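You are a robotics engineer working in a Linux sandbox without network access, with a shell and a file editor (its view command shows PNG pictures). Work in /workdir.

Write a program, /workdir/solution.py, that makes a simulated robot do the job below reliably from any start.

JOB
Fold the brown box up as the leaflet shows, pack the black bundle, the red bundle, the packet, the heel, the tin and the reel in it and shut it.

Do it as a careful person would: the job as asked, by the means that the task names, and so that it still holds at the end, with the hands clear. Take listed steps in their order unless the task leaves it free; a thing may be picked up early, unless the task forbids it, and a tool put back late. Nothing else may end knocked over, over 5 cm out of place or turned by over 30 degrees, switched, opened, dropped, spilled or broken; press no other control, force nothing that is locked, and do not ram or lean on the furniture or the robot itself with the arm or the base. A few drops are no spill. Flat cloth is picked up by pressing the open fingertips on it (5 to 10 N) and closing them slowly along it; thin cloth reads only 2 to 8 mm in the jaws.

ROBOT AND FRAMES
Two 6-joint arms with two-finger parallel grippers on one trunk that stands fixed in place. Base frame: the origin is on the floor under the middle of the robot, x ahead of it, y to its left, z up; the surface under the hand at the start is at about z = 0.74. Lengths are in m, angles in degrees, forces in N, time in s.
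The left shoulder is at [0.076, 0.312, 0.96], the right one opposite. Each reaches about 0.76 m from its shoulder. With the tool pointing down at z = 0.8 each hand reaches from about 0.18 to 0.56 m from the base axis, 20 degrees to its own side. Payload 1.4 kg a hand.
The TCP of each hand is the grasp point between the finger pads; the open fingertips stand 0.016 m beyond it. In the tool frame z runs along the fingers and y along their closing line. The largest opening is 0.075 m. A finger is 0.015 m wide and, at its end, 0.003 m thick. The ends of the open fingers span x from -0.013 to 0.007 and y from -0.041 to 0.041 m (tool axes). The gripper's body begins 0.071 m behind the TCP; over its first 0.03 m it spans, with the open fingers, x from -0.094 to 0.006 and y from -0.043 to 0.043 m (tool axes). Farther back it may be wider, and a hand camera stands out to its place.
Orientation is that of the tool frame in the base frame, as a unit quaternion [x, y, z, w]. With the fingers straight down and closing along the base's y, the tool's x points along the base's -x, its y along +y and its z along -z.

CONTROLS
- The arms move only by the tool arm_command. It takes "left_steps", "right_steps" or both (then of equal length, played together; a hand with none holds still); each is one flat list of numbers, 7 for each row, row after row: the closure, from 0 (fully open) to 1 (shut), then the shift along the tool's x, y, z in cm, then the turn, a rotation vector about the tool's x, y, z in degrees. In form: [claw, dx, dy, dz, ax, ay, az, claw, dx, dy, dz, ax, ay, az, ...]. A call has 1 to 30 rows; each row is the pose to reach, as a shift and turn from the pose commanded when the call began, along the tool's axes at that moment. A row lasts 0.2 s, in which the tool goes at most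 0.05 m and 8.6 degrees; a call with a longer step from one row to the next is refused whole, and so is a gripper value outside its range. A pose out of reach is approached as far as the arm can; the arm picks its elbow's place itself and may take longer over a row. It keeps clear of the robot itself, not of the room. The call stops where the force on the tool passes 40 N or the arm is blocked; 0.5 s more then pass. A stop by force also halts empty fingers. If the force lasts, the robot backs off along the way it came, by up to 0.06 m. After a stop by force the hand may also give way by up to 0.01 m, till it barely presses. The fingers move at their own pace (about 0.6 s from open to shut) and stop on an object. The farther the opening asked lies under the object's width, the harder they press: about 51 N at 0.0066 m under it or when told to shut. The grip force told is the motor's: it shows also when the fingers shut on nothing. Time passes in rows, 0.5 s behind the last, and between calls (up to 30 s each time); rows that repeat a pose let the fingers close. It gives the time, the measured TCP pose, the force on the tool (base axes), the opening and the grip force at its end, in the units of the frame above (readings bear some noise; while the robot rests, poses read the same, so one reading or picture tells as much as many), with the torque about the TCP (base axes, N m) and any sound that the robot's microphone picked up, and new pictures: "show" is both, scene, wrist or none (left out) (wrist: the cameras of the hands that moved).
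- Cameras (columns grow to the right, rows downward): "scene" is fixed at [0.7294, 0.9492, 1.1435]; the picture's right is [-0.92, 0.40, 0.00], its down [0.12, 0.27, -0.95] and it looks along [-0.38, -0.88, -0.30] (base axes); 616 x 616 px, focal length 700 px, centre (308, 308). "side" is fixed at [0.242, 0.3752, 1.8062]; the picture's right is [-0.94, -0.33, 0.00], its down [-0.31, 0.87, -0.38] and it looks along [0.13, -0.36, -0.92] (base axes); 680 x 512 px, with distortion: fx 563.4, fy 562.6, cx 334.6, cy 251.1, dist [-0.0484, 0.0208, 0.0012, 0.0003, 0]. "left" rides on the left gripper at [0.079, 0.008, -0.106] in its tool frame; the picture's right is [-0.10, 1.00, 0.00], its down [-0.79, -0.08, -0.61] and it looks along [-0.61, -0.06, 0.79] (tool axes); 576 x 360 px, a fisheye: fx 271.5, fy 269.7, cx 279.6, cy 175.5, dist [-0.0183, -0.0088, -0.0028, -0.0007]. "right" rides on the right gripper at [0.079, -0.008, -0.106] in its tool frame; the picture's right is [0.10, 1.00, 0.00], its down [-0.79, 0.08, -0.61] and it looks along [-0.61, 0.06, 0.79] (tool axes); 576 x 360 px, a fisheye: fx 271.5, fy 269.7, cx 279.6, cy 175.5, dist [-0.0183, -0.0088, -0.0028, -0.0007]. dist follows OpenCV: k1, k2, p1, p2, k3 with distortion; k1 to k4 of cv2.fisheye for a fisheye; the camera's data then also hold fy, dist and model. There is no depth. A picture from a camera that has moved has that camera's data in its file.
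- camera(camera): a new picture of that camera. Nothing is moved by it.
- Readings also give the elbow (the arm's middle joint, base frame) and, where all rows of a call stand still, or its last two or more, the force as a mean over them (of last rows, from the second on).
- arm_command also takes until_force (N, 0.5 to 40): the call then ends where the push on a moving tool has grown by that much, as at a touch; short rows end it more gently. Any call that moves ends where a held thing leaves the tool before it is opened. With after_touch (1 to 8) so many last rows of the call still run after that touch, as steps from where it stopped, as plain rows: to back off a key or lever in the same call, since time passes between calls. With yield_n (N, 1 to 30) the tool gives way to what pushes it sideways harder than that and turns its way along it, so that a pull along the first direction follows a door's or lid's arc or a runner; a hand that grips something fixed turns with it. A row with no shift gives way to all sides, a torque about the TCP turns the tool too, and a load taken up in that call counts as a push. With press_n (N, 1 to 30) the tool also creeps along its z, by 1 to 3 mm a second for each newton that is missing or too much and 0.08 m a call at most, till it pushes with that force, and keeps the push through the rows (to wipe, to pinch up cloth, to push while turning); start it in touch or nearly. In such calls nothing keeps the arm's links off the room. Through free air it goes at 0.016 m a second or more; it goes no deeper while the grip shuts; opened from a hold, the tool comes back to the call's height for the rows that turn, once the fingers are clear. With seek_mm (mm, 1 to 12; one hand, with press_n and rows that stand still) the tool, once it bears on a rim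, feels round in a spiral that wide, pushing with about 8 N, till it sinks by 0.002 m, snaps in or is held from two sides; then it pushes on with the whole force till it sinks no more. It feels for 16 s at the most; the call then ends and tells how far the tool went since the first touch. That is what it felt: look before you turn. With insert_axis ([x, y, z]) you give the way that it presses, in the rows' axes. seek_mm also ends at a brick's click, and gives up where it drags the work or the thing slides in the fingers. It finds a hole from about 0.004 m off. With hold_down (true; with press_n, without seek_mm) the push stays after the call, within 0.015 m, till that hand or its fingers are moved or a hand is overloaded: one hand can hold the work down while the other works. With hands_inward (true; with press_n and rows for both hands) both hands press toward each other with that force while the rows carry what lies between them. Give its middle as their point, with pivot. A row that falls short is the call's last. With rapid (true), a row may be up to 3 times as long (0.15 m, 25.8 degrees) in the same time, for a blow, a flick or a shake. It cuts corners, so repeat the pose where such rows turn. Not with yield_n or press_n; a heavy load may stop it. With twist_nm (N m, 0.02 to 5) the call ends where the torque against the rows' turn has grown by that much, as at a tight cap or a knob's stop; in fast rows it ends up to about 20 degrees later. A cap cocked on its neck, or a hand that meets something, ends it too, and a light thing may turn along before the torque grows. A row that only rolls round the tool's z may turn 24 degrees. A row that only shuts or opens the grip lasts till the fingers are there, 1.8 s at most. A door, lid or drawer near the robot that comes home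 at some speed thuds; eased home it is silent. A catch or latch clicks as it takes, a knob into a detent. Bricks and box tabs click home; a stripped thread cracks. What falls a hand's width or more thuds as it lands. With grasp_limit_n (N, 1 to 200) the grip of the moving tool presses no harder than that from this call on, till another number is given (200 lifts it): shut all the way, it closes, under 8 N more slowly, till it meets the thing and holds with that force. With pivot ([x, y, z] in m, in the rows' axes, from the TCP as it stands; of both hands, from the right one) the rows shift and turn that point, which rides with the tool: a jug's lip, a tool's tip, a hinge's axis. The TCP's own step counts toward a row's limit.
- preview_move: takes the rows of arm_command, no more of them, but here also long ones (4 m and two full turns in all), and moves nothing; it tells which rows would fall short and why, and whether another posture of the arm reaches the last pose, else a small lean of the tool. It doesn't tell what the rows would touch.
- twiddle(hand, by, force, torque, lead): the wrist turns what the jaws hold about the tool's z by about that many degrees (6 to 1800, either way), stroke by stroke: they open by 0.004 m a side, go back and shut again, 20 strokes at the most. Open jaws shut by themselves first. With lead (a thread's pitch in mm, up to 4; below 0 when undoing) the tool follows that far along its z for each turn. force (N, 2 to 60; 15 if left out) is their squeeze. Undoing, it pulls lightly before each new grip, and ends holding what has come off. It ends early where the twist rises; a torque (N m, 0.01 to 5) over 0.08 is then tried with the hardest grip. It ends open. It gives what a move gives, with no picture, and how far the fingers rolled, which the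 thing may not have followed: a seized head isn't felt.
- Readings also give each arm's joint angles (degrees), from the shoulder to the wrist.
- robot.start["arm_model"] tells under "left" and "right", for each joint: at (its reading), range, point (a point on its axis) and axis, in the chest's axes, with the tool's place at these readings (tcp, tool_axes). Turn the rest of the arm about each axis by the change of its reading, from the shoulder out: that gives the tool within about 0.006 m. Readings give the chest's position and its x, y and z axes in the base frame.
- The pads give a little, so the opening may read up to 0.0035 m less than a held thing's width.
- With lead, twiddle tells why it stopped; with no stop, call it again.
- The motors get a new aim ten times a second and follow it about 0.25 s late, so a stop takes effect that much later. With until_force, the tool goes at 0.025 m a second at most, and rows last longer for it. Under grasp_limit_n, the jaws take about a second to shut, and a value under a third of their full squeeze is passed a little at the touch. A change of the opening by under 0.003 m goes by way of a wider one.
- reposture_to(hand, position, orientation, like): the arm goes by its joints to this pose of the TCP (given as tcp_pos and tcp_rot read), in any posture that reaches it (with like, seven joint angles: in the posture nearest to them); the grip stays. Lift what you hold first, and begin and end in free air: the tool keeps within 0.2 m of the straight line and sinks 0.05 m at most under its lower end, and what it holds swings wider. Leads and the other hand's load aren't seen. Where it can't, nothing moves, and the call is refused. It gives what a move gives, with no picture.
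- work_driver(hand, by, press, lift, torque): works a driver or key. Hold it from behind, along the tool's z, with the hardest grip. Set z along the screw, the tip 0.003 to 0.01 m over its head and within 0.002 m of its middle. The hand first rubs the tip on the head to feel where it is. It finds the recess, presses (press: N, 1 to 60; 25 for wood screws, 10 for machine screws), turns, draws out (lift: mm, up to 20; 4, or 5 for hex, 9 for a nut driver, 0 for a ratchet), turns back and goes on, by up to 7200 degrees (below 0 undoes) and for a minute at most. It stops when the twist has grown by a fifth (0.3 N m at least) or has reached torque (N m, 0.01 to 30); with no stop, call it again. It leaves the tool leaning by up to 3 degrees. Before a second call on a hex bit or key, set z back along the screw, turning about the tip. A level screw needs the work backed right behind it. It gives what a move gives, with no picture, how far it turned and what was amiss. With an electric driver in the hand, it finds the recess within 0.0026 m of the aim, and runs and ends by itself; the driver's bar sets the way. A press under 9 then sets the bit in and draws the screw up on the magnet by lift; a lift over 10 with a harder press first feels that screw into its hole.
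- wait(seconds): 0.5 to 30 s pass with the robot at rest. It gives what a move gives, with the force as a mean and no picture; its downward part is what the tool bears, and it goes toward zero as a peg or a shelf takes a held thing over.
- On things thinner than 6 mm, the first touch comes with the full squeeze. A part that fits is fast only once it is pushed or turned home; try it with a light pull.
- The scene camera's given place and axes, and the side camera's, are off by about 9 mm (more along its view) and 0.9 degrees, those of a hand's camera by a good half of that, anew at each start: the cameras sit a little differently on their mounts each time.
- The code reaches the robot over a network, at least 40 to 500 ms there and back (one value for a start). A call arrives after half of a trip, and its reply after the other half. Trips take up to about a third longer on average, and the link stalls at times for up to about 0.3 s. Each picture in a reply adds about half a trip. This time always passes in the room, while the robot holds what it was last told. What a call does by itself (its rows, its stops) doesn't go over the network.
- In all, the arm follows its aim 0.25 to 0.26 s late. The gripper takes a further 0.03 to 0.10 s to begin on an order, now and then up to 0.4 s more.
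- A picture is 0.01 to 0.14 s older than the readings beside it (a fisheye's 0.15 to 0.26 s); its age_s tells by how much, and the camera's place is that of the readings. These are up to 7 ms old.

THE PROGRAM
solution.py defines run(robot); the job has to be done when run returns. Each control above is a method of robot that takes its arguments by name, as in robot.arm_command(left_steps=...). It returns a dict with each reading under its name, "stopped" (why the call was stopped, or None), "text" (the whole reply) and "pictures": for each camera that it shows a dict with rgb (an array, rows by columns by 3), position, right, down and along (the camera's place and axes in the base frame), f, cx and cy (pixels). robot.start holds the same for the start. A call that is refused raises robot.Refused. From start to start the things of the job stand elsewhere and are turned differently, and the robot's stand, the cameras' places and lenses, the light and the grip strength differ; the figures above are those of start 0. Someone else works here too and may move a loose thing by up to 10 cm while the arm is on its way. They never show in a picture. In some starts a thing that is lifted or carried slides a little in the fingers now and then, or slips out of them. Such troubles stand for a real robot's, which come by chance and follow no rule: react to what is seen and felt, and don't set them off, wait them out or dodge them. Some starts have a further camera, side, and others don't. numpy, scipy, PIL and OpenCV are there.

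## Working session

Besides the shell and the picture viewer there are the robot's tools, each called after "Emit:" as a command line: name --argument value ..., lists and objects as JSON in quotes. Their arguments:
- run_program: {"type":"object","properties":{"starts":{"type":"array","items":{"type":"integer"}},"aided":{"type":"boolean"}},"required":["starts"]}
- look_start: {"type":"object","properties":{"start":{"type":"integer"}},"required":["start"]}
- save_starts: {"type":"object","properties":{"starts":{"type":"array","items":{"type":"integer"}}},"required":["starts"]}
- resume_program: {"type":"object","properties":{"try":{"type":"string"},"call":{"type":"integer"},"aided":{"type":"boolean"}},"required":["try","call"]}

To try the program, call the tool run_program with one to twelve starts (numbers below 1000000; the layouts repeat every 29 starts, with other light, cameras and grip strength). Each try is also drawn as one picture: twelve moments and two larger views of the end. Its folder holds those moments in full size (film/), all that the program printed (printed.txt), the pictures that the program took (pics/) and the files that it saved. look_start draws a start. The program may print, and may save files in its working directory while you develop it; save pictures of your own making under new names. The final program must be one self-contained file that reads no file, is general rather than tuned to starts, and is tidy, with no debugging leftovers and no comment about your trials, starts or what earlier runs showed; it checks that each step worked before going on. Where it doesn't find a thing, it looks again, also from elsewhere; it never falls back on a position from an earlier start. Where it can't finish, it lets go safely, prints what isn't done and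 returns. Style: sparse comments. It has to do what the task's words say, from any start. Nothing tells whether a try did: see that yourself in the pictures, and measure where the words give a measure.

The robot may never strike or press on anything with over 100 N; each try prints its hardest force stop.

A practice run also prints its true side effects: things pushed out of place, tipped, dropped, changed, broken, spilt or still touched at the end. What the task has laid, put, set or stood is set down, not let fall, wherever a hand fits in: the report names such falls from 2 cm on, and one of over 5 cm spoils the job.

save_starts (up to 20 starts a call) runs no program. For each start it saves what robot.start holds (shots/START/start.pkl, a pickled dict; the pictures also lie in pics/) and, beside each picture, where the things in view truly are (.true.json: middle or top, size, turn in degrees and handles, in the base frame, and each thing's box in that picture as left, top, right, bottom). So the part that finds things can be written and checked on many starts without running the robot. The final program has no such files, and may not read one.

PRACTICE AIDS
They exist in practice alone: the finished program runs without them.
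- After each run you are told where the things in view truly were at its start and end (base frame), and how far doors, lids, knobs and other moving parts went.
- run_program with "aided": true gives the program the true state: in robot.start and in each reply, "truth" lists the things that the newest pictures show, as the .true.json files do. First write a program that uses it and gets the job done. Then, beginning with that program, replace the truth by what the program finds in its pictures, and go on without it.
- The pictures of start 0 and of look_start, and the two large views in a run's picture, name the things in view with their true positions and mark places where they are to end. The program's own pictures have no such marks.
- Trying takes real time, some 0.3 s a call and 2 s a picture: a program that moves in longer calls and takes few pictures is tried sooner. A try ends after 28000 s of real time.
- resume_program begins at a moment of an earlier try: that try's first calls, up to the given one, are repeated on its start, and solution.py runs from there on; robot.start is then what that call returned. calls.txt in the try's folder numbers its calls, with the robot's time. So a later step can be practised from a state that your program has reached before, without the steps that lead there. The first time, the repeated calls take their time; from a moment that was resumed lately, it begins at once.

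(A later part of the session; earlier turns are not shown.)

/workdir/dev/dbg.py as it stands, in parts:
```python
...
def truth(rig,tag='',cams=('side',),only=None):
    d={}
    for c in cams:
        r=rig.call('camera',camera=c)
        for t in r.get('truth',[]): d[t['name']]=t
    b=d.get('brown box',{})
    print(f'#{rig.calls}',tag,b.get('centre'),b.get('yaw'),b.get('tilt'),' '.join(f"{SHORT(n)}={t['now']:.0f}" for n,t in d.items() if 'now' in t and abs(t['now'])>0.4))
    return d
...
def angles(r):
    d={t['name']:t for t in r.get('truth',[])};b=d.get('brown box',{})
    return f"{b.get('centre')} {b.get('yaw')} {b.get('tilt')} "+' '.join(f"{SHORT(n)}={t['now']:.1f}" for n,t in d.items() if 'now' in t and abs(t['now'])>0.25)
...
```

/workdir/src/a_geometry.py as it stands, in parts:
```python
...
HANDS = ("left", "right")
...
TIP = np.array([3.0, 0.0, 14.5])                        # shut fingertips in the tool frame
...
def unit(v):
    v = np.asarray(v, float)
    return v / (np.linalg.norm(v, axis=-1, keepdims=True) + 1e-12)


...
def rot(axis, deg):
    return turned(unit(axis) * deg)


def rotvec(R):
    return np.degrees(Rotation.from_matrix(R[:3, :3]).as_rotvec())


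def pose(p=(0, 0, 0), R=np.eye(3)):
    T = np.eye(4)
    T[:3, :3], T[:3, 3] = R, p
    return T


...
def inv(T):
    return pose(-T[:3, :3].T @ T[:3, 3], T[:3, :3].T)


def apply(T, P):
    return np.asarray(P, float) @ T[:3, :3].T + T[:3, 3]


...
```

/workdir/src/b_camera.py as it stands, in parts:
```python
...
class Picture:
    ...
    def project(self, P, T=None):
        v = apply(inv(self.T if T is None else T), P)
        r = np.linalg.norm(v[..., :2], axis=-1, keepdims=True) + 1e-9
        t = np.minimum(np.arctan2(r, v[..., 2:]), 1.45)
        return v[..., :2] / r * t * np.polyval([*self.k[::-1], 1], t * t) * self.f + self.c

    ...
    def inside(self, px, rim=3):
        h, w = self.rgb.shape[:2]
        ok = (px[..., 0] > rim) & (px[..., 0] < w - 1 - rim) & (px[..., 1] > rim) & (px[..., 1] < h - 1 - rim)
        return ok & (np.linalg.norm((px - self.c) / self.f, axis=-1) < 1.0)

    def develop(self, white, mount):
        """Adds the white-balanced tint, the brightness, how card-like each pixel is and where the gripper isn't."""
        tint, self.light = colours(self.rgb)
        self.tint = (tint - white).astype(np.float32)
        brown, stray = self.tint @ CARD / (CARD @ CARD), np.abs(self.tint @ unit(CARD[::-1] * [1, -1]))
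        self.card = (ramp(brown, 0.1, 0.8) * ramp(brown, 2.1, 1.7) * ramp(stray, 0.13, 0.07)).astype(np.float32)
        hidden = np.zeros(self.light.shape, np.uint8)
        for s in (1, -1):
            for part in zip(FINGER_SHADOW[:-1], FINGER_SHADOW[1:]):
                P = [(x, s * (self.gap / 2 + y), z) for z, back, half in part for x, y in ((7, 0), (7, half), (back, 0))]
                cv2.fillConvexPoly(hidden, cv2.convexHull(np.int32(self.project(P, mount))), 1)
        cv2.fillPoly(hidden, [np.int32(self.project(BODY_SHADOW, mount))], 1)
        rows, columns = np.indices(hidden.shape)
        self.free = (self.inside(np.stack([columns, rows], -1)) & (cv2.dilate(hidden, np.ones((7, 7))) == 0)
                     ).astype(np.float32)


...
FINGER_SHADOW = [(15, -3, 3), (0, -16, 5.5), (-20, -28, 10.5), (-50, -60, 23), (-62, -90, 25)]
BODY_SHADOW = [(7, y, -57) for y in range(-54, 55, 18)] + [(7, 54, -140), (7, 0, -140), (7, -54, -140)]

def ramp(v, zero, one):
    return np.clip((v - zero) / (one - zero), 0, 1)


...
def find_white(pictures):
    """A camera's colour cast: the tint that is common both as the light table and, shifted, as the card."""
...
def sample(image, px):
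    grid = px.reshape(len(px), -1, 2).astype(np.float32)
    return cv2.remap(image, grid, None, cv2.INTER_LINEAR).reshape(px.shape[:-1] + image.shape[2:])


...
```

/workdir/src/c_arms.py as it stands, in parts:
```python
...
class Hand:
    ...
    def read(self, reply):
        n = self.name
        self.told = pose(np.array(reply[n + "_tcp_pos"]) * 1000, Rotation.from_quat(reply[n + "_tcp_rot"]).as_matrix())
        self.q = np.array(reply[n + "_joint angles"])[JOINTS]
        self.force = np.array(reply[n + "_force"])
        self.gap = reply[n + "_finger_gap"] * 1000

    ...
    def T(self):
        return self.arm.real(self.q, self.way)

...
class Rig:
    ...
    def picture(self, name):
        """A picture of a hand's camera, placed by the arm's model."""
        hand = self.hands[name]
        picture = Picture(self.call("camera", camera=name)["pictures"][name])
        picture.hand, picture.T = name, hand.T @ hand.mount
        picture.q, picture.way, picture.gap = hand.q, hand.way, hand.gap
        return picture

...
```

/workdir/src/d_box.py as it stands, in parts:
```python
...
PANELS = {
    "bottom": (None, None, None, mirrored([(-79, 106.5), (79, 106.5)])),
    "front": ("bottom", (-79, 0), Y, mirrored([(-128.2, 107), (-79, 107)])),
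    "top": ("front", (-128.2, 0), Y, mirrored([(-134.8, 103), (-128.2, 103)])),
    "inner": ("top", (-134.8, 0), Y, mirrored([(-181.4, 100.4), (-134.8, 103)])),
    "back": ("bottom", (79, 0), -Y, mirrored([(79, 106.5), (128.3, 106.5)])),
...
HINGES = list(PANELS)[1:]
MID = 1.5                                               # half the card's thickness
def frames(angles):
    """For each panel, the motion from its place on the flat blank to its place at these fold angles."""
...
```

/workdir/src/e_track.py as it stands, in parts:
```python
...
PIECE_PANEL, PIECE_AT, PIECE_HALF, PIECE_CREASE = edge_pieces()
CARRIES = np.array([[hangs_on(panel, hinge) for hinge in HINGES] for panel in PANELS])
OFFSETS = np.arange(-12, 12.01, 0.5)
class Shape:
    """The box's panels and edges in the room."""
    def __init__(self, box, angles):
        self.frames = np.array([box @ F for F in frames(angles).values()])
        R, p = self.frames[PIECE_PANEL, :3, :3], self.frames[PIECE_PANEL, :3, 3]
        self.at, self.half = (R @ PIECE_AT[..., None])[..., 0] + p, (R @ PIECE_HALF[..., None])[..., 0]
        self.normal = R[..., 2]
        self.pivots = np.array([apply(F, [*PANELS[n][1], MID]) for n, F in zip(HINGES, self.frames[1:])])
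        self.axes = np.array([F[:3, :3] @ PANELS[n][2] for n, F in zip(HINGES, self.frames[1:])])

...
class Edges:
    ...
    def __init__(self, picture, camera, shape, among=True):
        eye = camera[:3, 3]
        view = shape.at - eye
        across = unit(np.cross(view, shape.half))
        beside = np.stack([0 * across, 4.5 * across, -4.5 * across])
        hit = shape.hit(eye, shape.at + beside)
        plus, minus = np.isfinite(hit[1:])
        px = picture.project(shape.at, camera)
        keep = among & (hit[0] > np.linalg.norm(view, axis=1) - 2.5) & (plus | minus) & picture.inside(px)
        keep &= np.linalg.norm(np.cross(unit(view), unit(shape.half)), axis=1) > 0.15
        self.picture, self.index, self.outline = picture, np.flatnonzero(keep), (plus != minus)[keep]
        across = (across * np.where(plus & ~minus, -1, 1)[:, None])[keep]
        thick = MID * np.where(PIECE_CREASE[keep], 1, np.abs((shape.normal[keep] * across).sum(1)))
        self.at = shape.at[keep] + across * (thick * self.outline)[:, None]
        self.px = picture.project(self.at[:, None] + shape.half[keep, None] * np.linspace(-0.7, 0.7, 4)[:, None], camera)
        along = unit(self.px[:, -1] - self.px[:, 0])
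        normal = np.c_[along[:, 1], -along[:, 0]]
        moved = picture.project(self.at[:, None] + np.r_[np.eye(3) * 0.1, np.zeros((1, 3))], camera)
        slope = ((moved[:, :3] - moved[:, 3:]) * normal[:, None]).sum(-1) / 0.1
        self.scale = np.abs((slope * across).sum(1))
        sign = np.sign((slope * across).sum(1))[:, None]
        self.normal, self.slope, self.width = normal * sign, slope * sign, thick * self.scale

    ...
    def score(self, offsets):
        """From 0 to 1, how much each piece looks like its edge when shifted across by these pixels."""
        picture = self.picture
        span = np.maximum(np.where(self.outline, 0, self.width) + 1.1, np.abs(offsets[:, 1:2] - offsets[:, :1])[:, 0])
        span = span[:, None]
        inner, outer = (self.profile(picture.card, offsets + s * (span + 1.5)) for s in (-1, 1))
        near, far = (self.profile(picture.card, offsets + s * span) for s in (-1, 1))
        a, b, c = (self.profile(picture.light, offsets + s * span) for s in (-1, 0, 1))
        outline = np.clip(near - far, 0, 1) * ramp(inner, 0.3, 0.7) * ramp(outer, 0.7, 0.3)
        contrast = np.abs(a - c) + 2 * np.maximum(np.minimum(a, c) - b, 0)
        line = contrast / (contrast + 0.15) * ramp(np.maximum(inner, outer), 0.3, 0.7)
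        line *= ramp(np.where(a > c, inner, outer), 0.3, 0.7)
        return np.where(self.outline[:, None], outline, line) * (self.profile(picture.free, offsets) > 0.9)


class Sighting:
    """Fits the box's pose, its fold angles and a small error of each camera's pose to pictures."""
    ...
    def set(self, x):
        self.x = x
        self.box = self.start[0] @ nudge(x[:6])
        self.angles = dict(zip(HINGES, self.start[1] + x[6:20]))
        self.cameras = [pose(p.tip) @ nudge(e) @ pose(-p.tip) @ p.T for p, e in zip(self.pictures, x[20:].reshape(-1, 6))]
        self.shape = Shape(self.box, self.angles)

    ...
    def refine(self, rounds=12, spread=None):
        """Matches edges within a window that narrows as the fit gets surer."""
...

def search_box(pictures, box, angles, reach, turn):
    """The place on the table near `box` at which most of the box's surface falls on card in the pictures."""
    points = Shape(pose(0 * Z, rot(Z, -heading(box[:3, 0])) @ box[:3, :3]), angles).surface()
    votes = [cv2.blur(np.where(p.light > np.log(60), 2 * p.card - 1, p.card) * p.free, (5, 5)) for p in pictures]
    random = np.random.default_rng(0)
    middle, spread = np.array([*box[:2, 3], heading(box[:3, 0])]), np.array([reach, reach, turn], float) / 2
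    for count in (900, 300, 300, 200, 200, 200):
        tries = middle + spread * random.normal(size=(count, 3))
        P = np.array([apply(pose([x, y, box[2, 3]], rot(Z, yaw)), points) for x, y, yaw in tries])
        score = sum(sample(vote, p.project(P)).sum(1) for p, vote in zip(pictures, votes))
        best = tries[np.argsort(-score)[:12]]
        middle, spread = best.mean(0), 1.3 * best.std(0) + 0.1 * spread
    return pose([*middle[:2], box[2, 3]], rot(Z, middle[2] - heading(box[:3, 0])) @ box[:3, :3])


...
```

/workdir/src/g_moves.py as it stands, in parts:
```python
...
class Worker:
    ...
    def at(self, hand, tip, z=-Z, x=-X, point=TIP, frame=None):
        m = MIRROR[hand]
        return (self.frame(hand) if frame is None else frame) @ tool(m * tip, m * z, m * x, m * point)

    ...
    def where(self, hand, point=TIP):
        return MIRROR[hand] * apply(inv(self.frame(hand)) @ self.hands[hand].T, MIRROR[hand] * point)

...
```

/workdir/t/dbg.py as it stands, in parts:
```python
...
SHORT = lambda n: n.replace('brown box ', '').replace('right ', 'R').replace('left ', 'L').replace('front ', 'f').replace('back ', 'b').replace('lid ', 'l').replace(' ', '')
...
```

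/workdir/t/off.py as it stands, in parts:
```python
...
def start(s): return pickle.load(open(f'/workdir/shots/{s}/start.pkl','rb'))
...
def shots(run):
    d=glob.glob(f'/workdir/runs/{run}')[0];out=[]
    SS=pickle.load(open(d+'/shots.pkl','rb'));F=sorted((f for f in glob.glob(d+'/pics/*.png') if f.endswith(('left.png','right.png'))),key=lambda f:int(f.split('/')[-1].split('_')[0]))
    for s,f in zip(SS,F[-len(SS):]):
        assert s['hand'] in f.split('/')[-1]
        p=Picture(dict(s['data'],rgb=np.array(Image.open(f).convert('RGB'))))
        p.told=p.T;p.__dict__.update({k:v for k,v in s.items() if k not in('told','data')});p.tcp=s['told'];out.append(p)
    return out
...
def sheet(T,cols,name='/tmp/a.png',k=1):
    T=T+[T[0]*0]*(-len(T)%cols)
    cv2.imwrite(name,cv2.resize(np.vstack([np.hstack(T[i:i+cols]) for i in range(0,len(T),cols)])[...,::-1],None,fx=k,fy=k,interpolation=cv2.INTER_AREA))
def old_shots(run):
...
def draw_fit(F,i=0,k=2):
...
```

View /tmp/a.png

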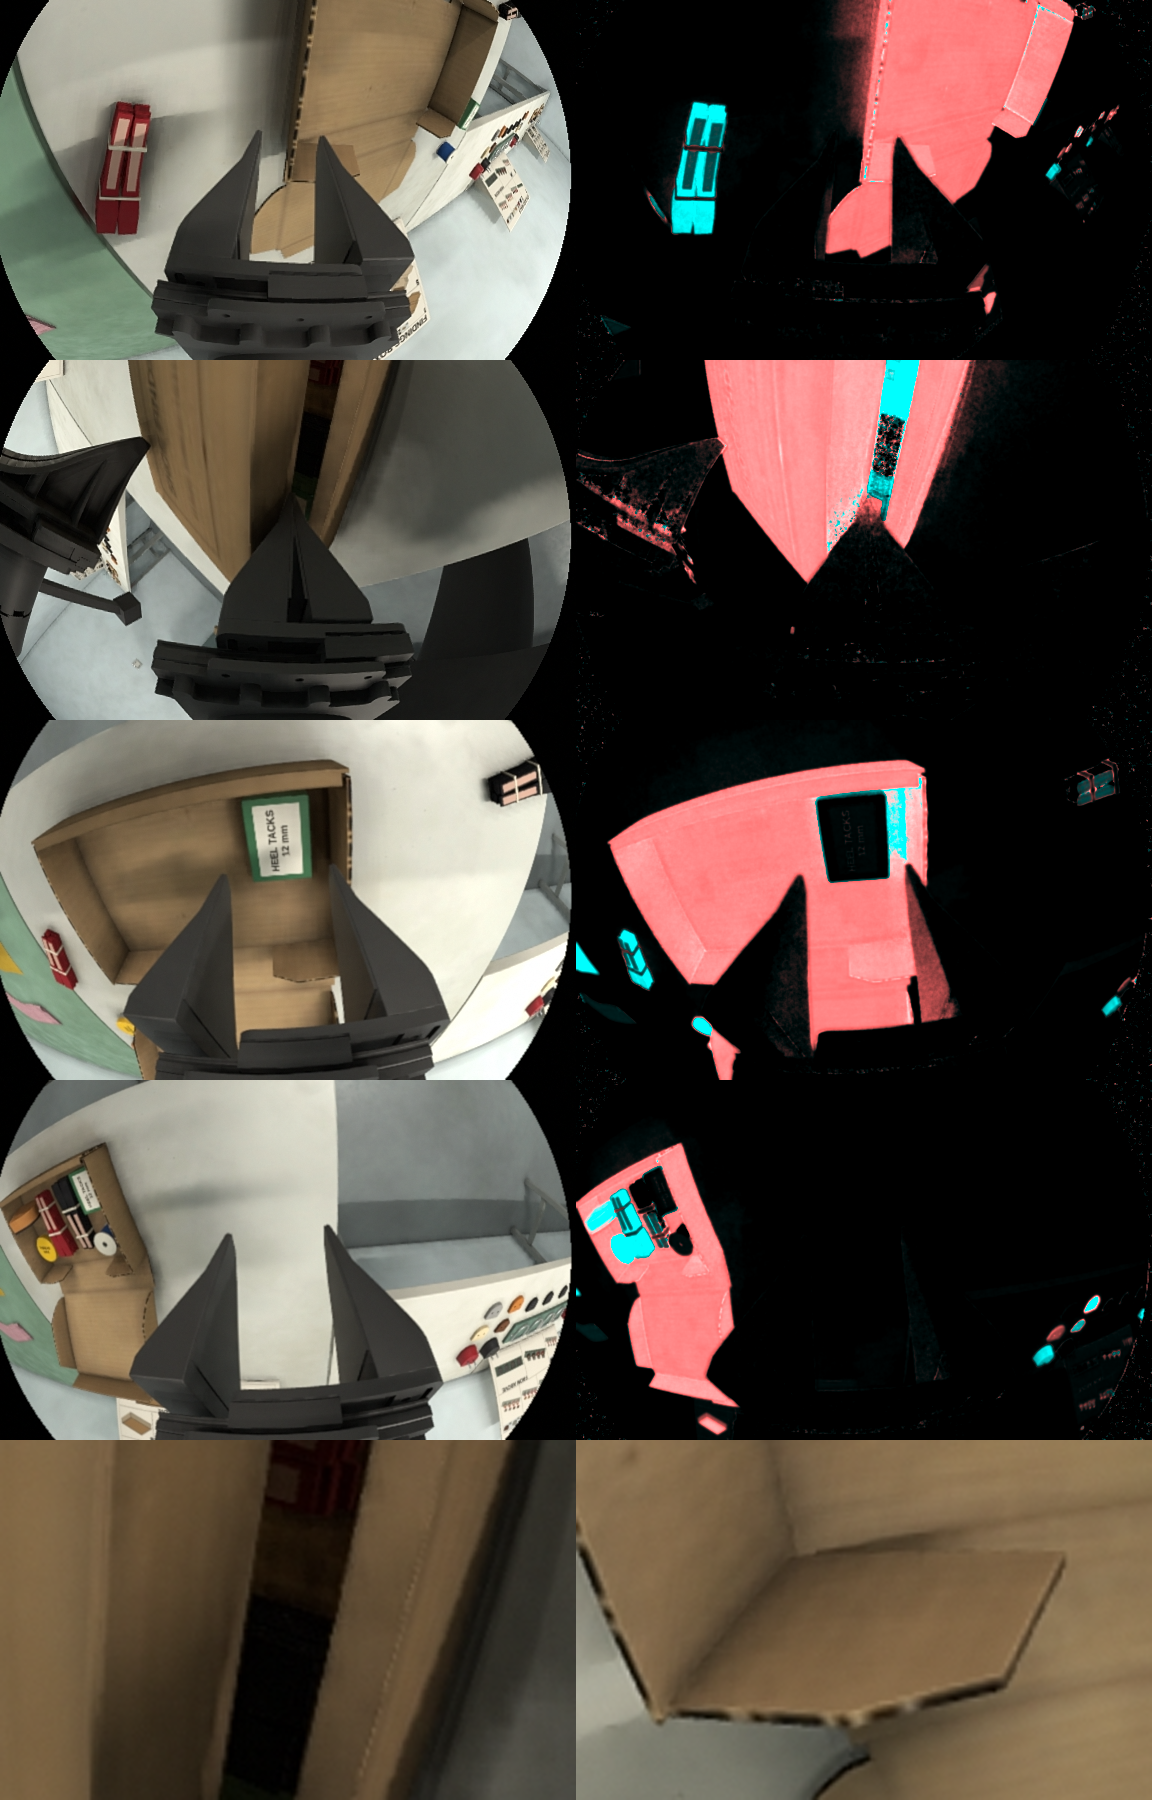

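```bash
cd /workdir; python3 - <<'E'
s=open('src/e_track.py').read()
s=s.replace('''        self.normal = R[..., 2]
''','''        self.normal, self.parent_normal = R[..., 2], self.frames[PIECE_PARENT, :3, 2]
''')
s=s.replace('''CARRIES =''','''PIECE_PARENT = np.array([list(PANELS).index(panel[0] or "bottom") for panel in PANELS.values()])[PIECE_PANEL]
CARRIES =''')
a=s.index("        across = (across * np.where(plus & ~minus");b=s.index("        self.px = picture.project(self.at[:, None] + shape.half")
s=s[:a]+'''        across = (across * np.where(plus & ~minus, -1, 1)[:, None])[keep]
        view, normal, parent, crease = view[keep], shape.normal[keep], shape.parent_normal[keep], PIECE_CREASE[keep]
        thick = MID * np.where(crease, 1, np.abs((normal * across).sum(1)))
        facing, parent_facing = (-np.sign((n * view).sum(1, keepdims=True)) for n in (normal, parent))
        cut_shows = ~crease & ((np.cross(normal, shape.half[keep]) * view).sum(1) < 0)
        corner = np.where(crease[:, None], 1.2 * unit(normal + parent) * np.where(facing == parent_facing, facing, -1),
                          normal * facing * ~cut_shows[:, None])
        self.at = shape.at[keep] + np.where(self.outline[:, None], across * thick[:, None], MID * corner)
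        thick = np.where(self.outline, 0, np.where(crease, 1.2, thick * cut_shows))
'''+s[b:]
s=s.replace("np.maximum(np.where(self.outline, 0, self.width) + 1.1, np.abs(offsets[:, 1:2] - offsets[:, :1])[:, 0])\n        span = span[:, None]","np.maximum(self.width + 1.1, offsets[:, 1] - offsets[:, 0])[:, None]")
s=s.replace('''

def search_box''','''
    def scan(self, hinge, values):
        """Jumps to the angle at which the hinge's panels match best, if the fit has settled at another."""
        k, scores = HINGES.index(hinge), []
        among = CARRIES[PIECE_PANEL, k] & ~(PIECE_CREASE & (PIECE_PANEL == k + 1))
        for value in values:
            shape, total = Shape(self.box, {**self.angles, hinge: value}), 0
            for edges in (Edges(p, camera, shape, among) for p, camera in zip(self.pictures, self.cameras)):
                if len(edges.index):
                    score = edges.score(np.outer(0.5 + edges.scale, [-1, 0, 1])).max(1)
                    total += ((score - 0.35) * (sample(edges.picture.free, edges.px).min(1) > 0.9)).sum()
            scores.append(total - 0.6 * np.log1p(((value - self.start[1][k]) / self.sigma[6 + k]) ** 2))
        best = values[np.argmax(scores)]
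        if abs(best - self.angles[hinge]) > 4:
            self.start[1][k], self.x[6 + k] = best, 0
            self.set(self.x)
            self.refine(5, self.covariance + np.diag(np.eye(len(self.x))[6 + k] * 9))


def search_box''')
open('src/e_track.py','w').write(s)
s=open('src/b_camera.py').read()
s=s.replace("axis=-1) < 1.0)","axis=-1) < 1.03)").replace("ramp(brown, 0.1, 0.8)","ramp(brown, 0.2, 0.9)").replace("[(7, y, -57) for y in range(-54, 55, 18)] + [(7, 54, -140), (7, 0, -140), (7, -54, -140)]","[(7, y, -62) for y in range(-54, 55, 18)] + [(7, 54, -140), (7, 0, -140), (7, -54, -140)]")
open('src/b_camera.py','w').write(s)
E
cat > /tmp/t.py <<'E'
exec(open('/workdir/t/off.py').read())
import time
S=old_shots('072');rng=np.random.default_rng(0);T=[]
W={h:find_white([p for p in S if p.hand==h]) for h in HANDS}
for i,p in enumerate(S):
    p.tip=apply(p.tool,TIP);p.develop(W[p.hand],inv(p.tool)@p.T)
for I,scan in (((0,1),['left side']),((2,),['right back ear']),((3,),['left front ear','left back ear']),((3,4),['left front ear','left back ear']),((5,),[]),((7,),[]),((8,),['back','right wing']),((9,),[]),((10,),['left wing']),((11,),['flap']),((12,13),[]),((17,),[]),((21,),[]),((31,),[]),((44,45),[]),((46,47),[]),((47,),[]),((48,49),[]),((49,),[]),((50,),[])):
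    p=S[I[0]];sig={n:(15 if n in scan else 3 if abs(p.A[n])>3 else .3) for n in HINGES}
    if I[0]>45: sig.update({n:1 for n in HINGES},back=4,lid=4,flap=8)
    A={n:p.A[n]+rng.normal()*sig[n]*.7 for n in HINGES};B=p.B@pose([*rng.normal(size=2)*4,0],rot(Z,rng.normal()*1.5))
    tilt=abs(p.B[2,2]-1)>.002;t=time.time()
    F=Sighting([S[i] for i in I],B,A,[6,6,4 if tilt else .3,2 if tilt else .2,3 if tilt else .2,2],sig,[2.5]*3+[.6]*3).refine()
    for n in scan: F.scan(n,np.arange(0,115,3))
    print(I,F.matched,'%.1f'%F.share,apply(inv(p.B),F.box[:3,3]),rotvec(inv(p.B)@F.box)[2].round(1),' '.join(f"{SHORT(n)}={p.A[n]:.0f}{F.angles[n]-p.A[n]:+.0f}~{F.doubt[n]:.0f}" for n in HINGES if sig[n]>=3 and F.doubt[n]<sig[n]*.6),'%.1fs'%(time.time()-t))
    if I in ((3,),(8,),(47,),(49,)): T.append(draw_fit(F,k=1.6))
sheet(T,2)
E
python3 /tmp/t.py
```

```text
(0, 1) 92 0.9 [3.4 4.7 0. ] 0.5 Lside=76+1~1 Rside=72-1~1 1.4s
(2,) 80 0.9 [ 4.3  1.3 -0. ] 2.2 Lside=76+0~1 Rbear=93-1~1 0.6s
(3,) 80 1.0 [4.9 3.4 0. ] 2.6 Lside=72-1~1 Lfear=-1+76~2 Lbear=88+0~2 Rfear=78+1~1 Rbear=93-0~1 1.2s
(3, 4) 121 1.0 [ 3.3  3.3 -0. ] 2.4 Lside=72-0~1 Lfear=-1+77~2 Lbear=88-1~1 Rside=61-0~1 Rfear=78+2~1 Rbear=93-2~1 2.5s
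(5,) 42 0.8 [ 0.2  0.6 -0.1] 1.1 Lside=72+1~1 Lbear=88-1~1 Rside=61-4~1 0.3s
(7,) 45 0.9 [ 0.2  2.4 -2.5] 1.9  0.2s
(8,) 36 0.8 [ 3.6  4.4 -0. ] 2.2 back=1+36~2 Rwing=87+1~1 0.8s
(9,) 48 0.9 [ 2.2  1.3 -0. ] 1.9 back=34+0~1 lid=17+0~1 Rbear=92+0~2 0.2s
(10,) 43 1.0 [1.3 1.8 0. ] -0.4 back=34+3~2 Lwing=88+0~1 Rwing=87+2~1 0.5s
(11,) 61 0.9 [-1.2  0.   0. ] 1.5 front=90-0~2 back=36+1~1 lid=18-1~1 flap=-1+1~1 Rside=89+2~1 0.5s
(12, 13) 153 1.0 [ 2.7  2.1 -0. ] 1.5 front=90-4~1 back=28-1~1 lid=18-2~1 flap=72+1~1 Lside=89-1~1 Lbear=88-1~1 Lwing=88-0~2 Rside=89-1~1 Rfear=90-4~1 Rbear=92+1~1 0.5s
(17,) 39 1.0 [1.7 0.6 0. ] 0.6 front=90-2~1 Lside=89-2~1 Rside=89+0~2 0.2s
(21,) 30 0.9 [-1.4  3.9  0. ] 0.4 front=90+3~1 Lside=89+0~1 Rside=89+0~2 0.2s
(31,) 27 1.0 [2.2 4.7 0. ] 0.9 front=90-1~1 Lside=89-1~2 Rside=89-1~1 0.2s
(44, 45) 145 1.0 [ 0.9  1.8 -0. ] 1.0 front=90-7~1 back=24+1~1 lid=17-1~1 flap=72+1~1 Lside=89-1~1 Lbear=87+0~1 Lwing=88+3~1 Rside=89-0~1 Rbear=85+1~1 Rwing=87-1~2 0.5s
(46, 47) 57 1.0 [6.4 4.4 0. ] 1.3 back=90+1~1 lid=67-1~1 flap=71+5~3 0.3s
(47,) 26 1.0 [5.5 4.1 0. ] 0.8 back=90-1~2 lid=67+1~2 flap=71+3~3 0.1s
(48, 49) 47 1.0 [-1.5 -1.2 -0.1] 1.2 back=86+2~1 lid=79-2~1 flap=112-43~3 0.3s
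(49,) 24 1.0 [-1.5 -5.3 -0.1] 0.1 back=86+2~2 lid=79-3~2 flap=112-15~2 0.1s
(50,) 40 1.0 [ 6.1 -0.1  0. ] 0.2 back=87-2~1 lid=90+3~1 0.2s
```

View /tmp/a.png

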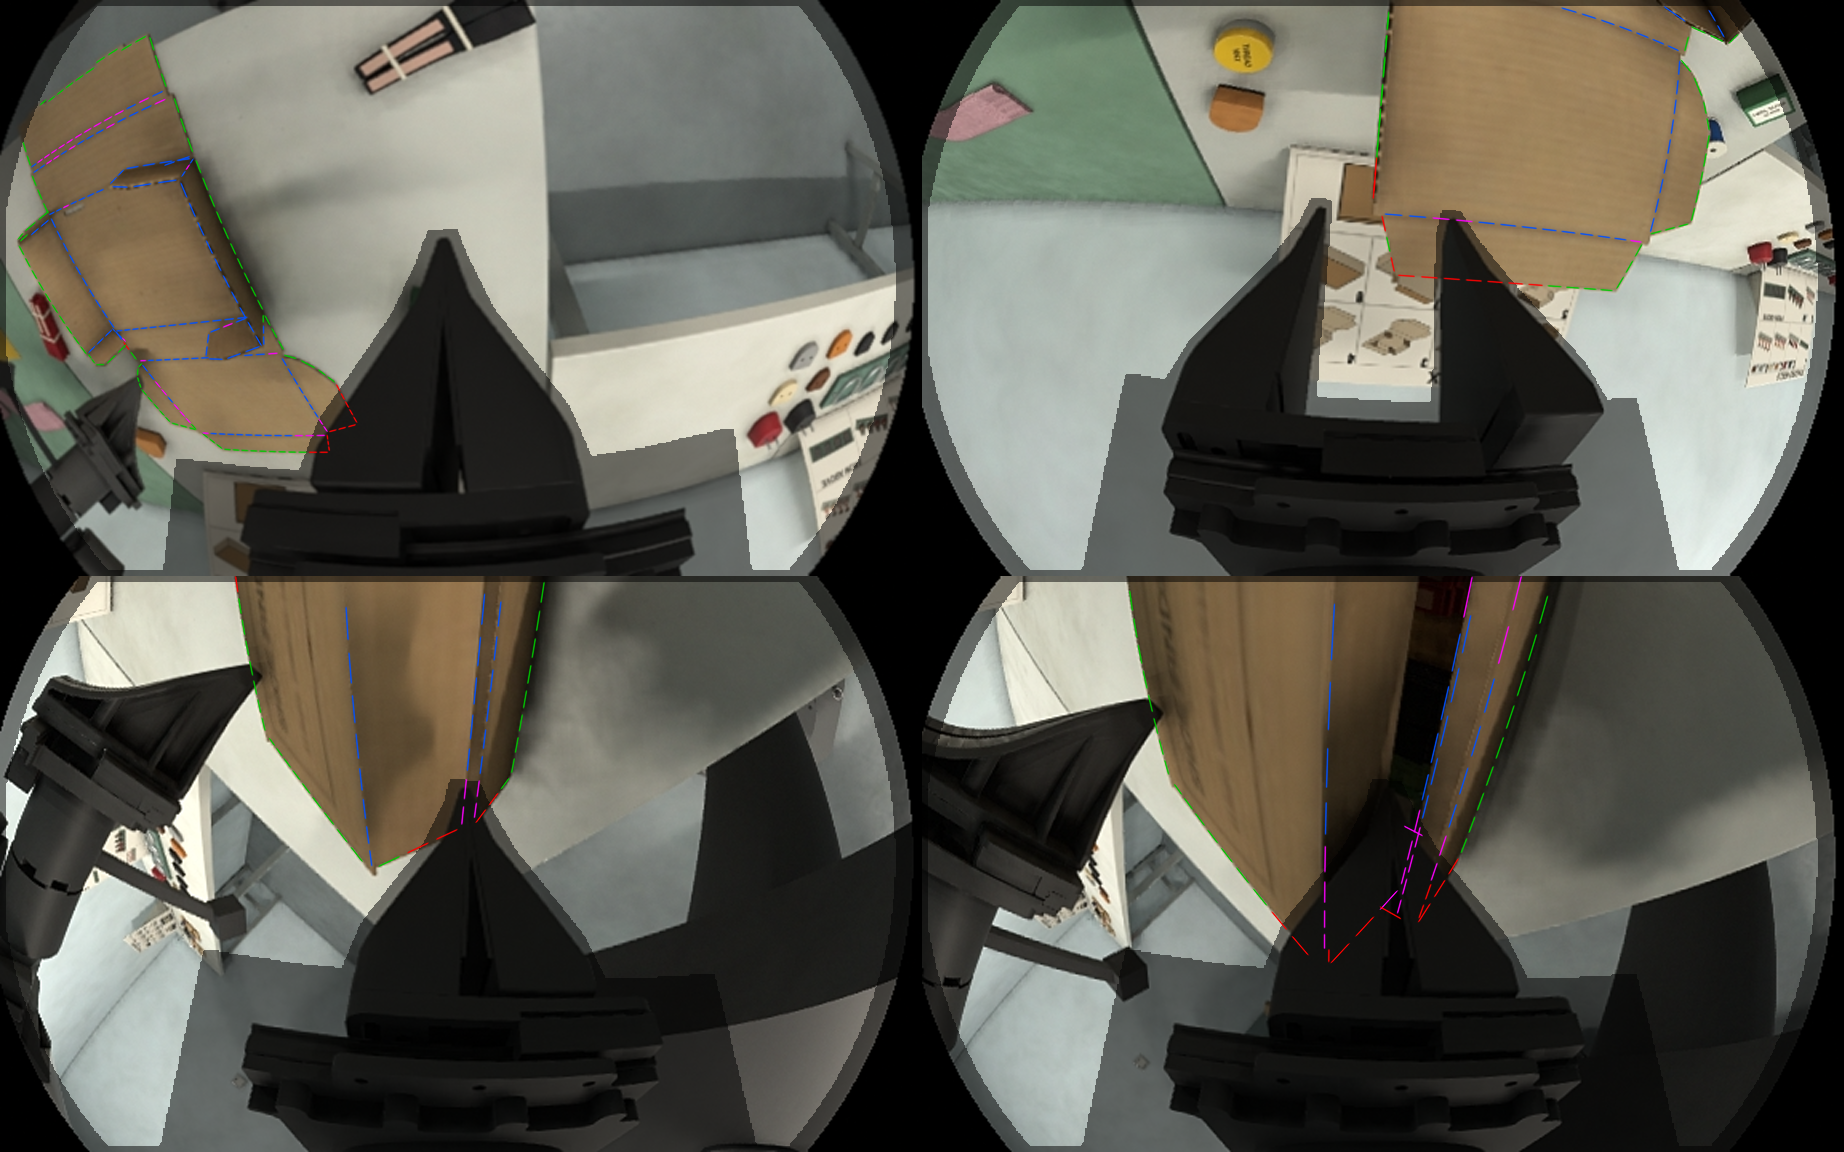

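```bash
cd /workdir; python3 - <<'E'
s=open('src/e_track.py').read()
s=s.replace('''        across = (across * np.where(plus & ~minus, -1, 1)[:, None])[keep]
''','''        outward = np.cross(shape.normal, shape.half)
        across = (across * np.where(np.where(plus == minus, (across * outward).sum(1) < 0, plus), -1, 1)[:, None])[keep]
''')
s=s.replace("((np.cross(normal, shape.half[keep]) * view).sum(1) < 0)","((outward[keep] * view).sum(1) < 0)")
s=s.replace('''        line = contrast / (contrast + 0.15) * ramp(np.maximum(inner, outer), 0.3, 0.7)
        line *= ramp(np.where(a > c, inner, outer), 0.3, 0.7)
''','''        line = contrast / (contrast + 0.15) * ramp(np.where(a > c, inner, outer), 0.3, 0.7)
        line *= np.where(PIECE_CREASE[self.index, None], 1, ramp(inner, 0.4, 0.8))
''')
open('src/e_track.py','w').write(s)
E
python3 /tmp/t.py | tail -6; cat > /tmp/u.py <<'E'
exec(open('/workdir/t/off.py').read())
S=old_shots('072')+old_shots('062')+shots('073_start7')+shots('073_start23');T=[]
for n in ['black bundle','red bundle','packet','heel','tin','reel']:
    c=[(np.linalg.norm(np.array(p.truth[n]['centre'])*1000-p.T[:3,3]),i) for i,p in enumerate(S) if n in p.truth and p.truth[n]['tilt']<5 and 30<p.truth[n]['box'][1] and p.truth[n]['box'][3]<170]
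    c.sort()
    for d,i in c[:15:3]:
        p=S[i];b=p.truth[n]['box'];r=int(max(b[2]-b[0],b[3]-b[1])*.62);u=((b[0]+b[2])/2,(b[1]+b[3])/2)
        im=cv2.resize(cv2.getRectSubPix(p.rgb,(2*r,2*r),u),(260,260),interpolation=cv2.INTER_CUBIC);t=p.truth[n];P=np.array(t['centre'])*1000
        v=unit(np.diff(p.project([P,P+rot(Z,t['yaw'])@X*20]),axis=0)[0]);cv2.arrowedLine(im,(30,30),tuple(map(int,30+v*25)),(255,0,0),2);T.append(im)
sheet(T,5)
E
python3 /tmp/u.py
```

```text
(44, 45) 145 1.0 [ 0.9  1.8 -0. ] 1.0 front=90-7~1 back=24+1~1 lid=17-1~1 flap=72+1~1 Lside=89-1~1 Lbear=87+0~1 Lwing=88+3~1 Rside=89-0~1 Rbear=85+1~1 Rwing=87-1~2 0.6s
(46, 47) 57 1.0 [6.4 4.4 0. ] 1.3 back=90+1~1 lid=67-1~1 flap=71+5~3 0.4s
(47,) 26 1.0 [5.5 4.1 0. ] 0.8 back=90-1~2 lid=67+1~2 flap=71+3~3 0.2s
(48, 49) 47 1.0 [-1.3 -1.3 -0.1] 1.2 back=86+2~1 lid=79-3~1 flap=112-43~3 0.3s
(49,) 24 1.0 [-1.4 -4.7 -0.1] 0.1 back=86+1~2 lid=79-2~2 flap=112+2~2 0.2s
(50,) 40 1.0 [6.2 0.1 0. ] 0.1 back=87-2~1 lid=90+2~1 0.2sTraceback (most recent call last):
  File "/tmp/u.py", line 4, in <module>
    c=[(np.linalg.norm(np.array(p.truth[n]['centre'])*1000-p.T[:3,3]),i) for i,p in enumerate(S) if n in p.truth and p.truth[n]['tilt']<5 and 30<p.truth[n]['box'][1] and p.truth[n]['box'][3]<170]
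                                                                                                                                                 ~~~~~~~~~~^^^^^^^
KeyError: 'box'
```

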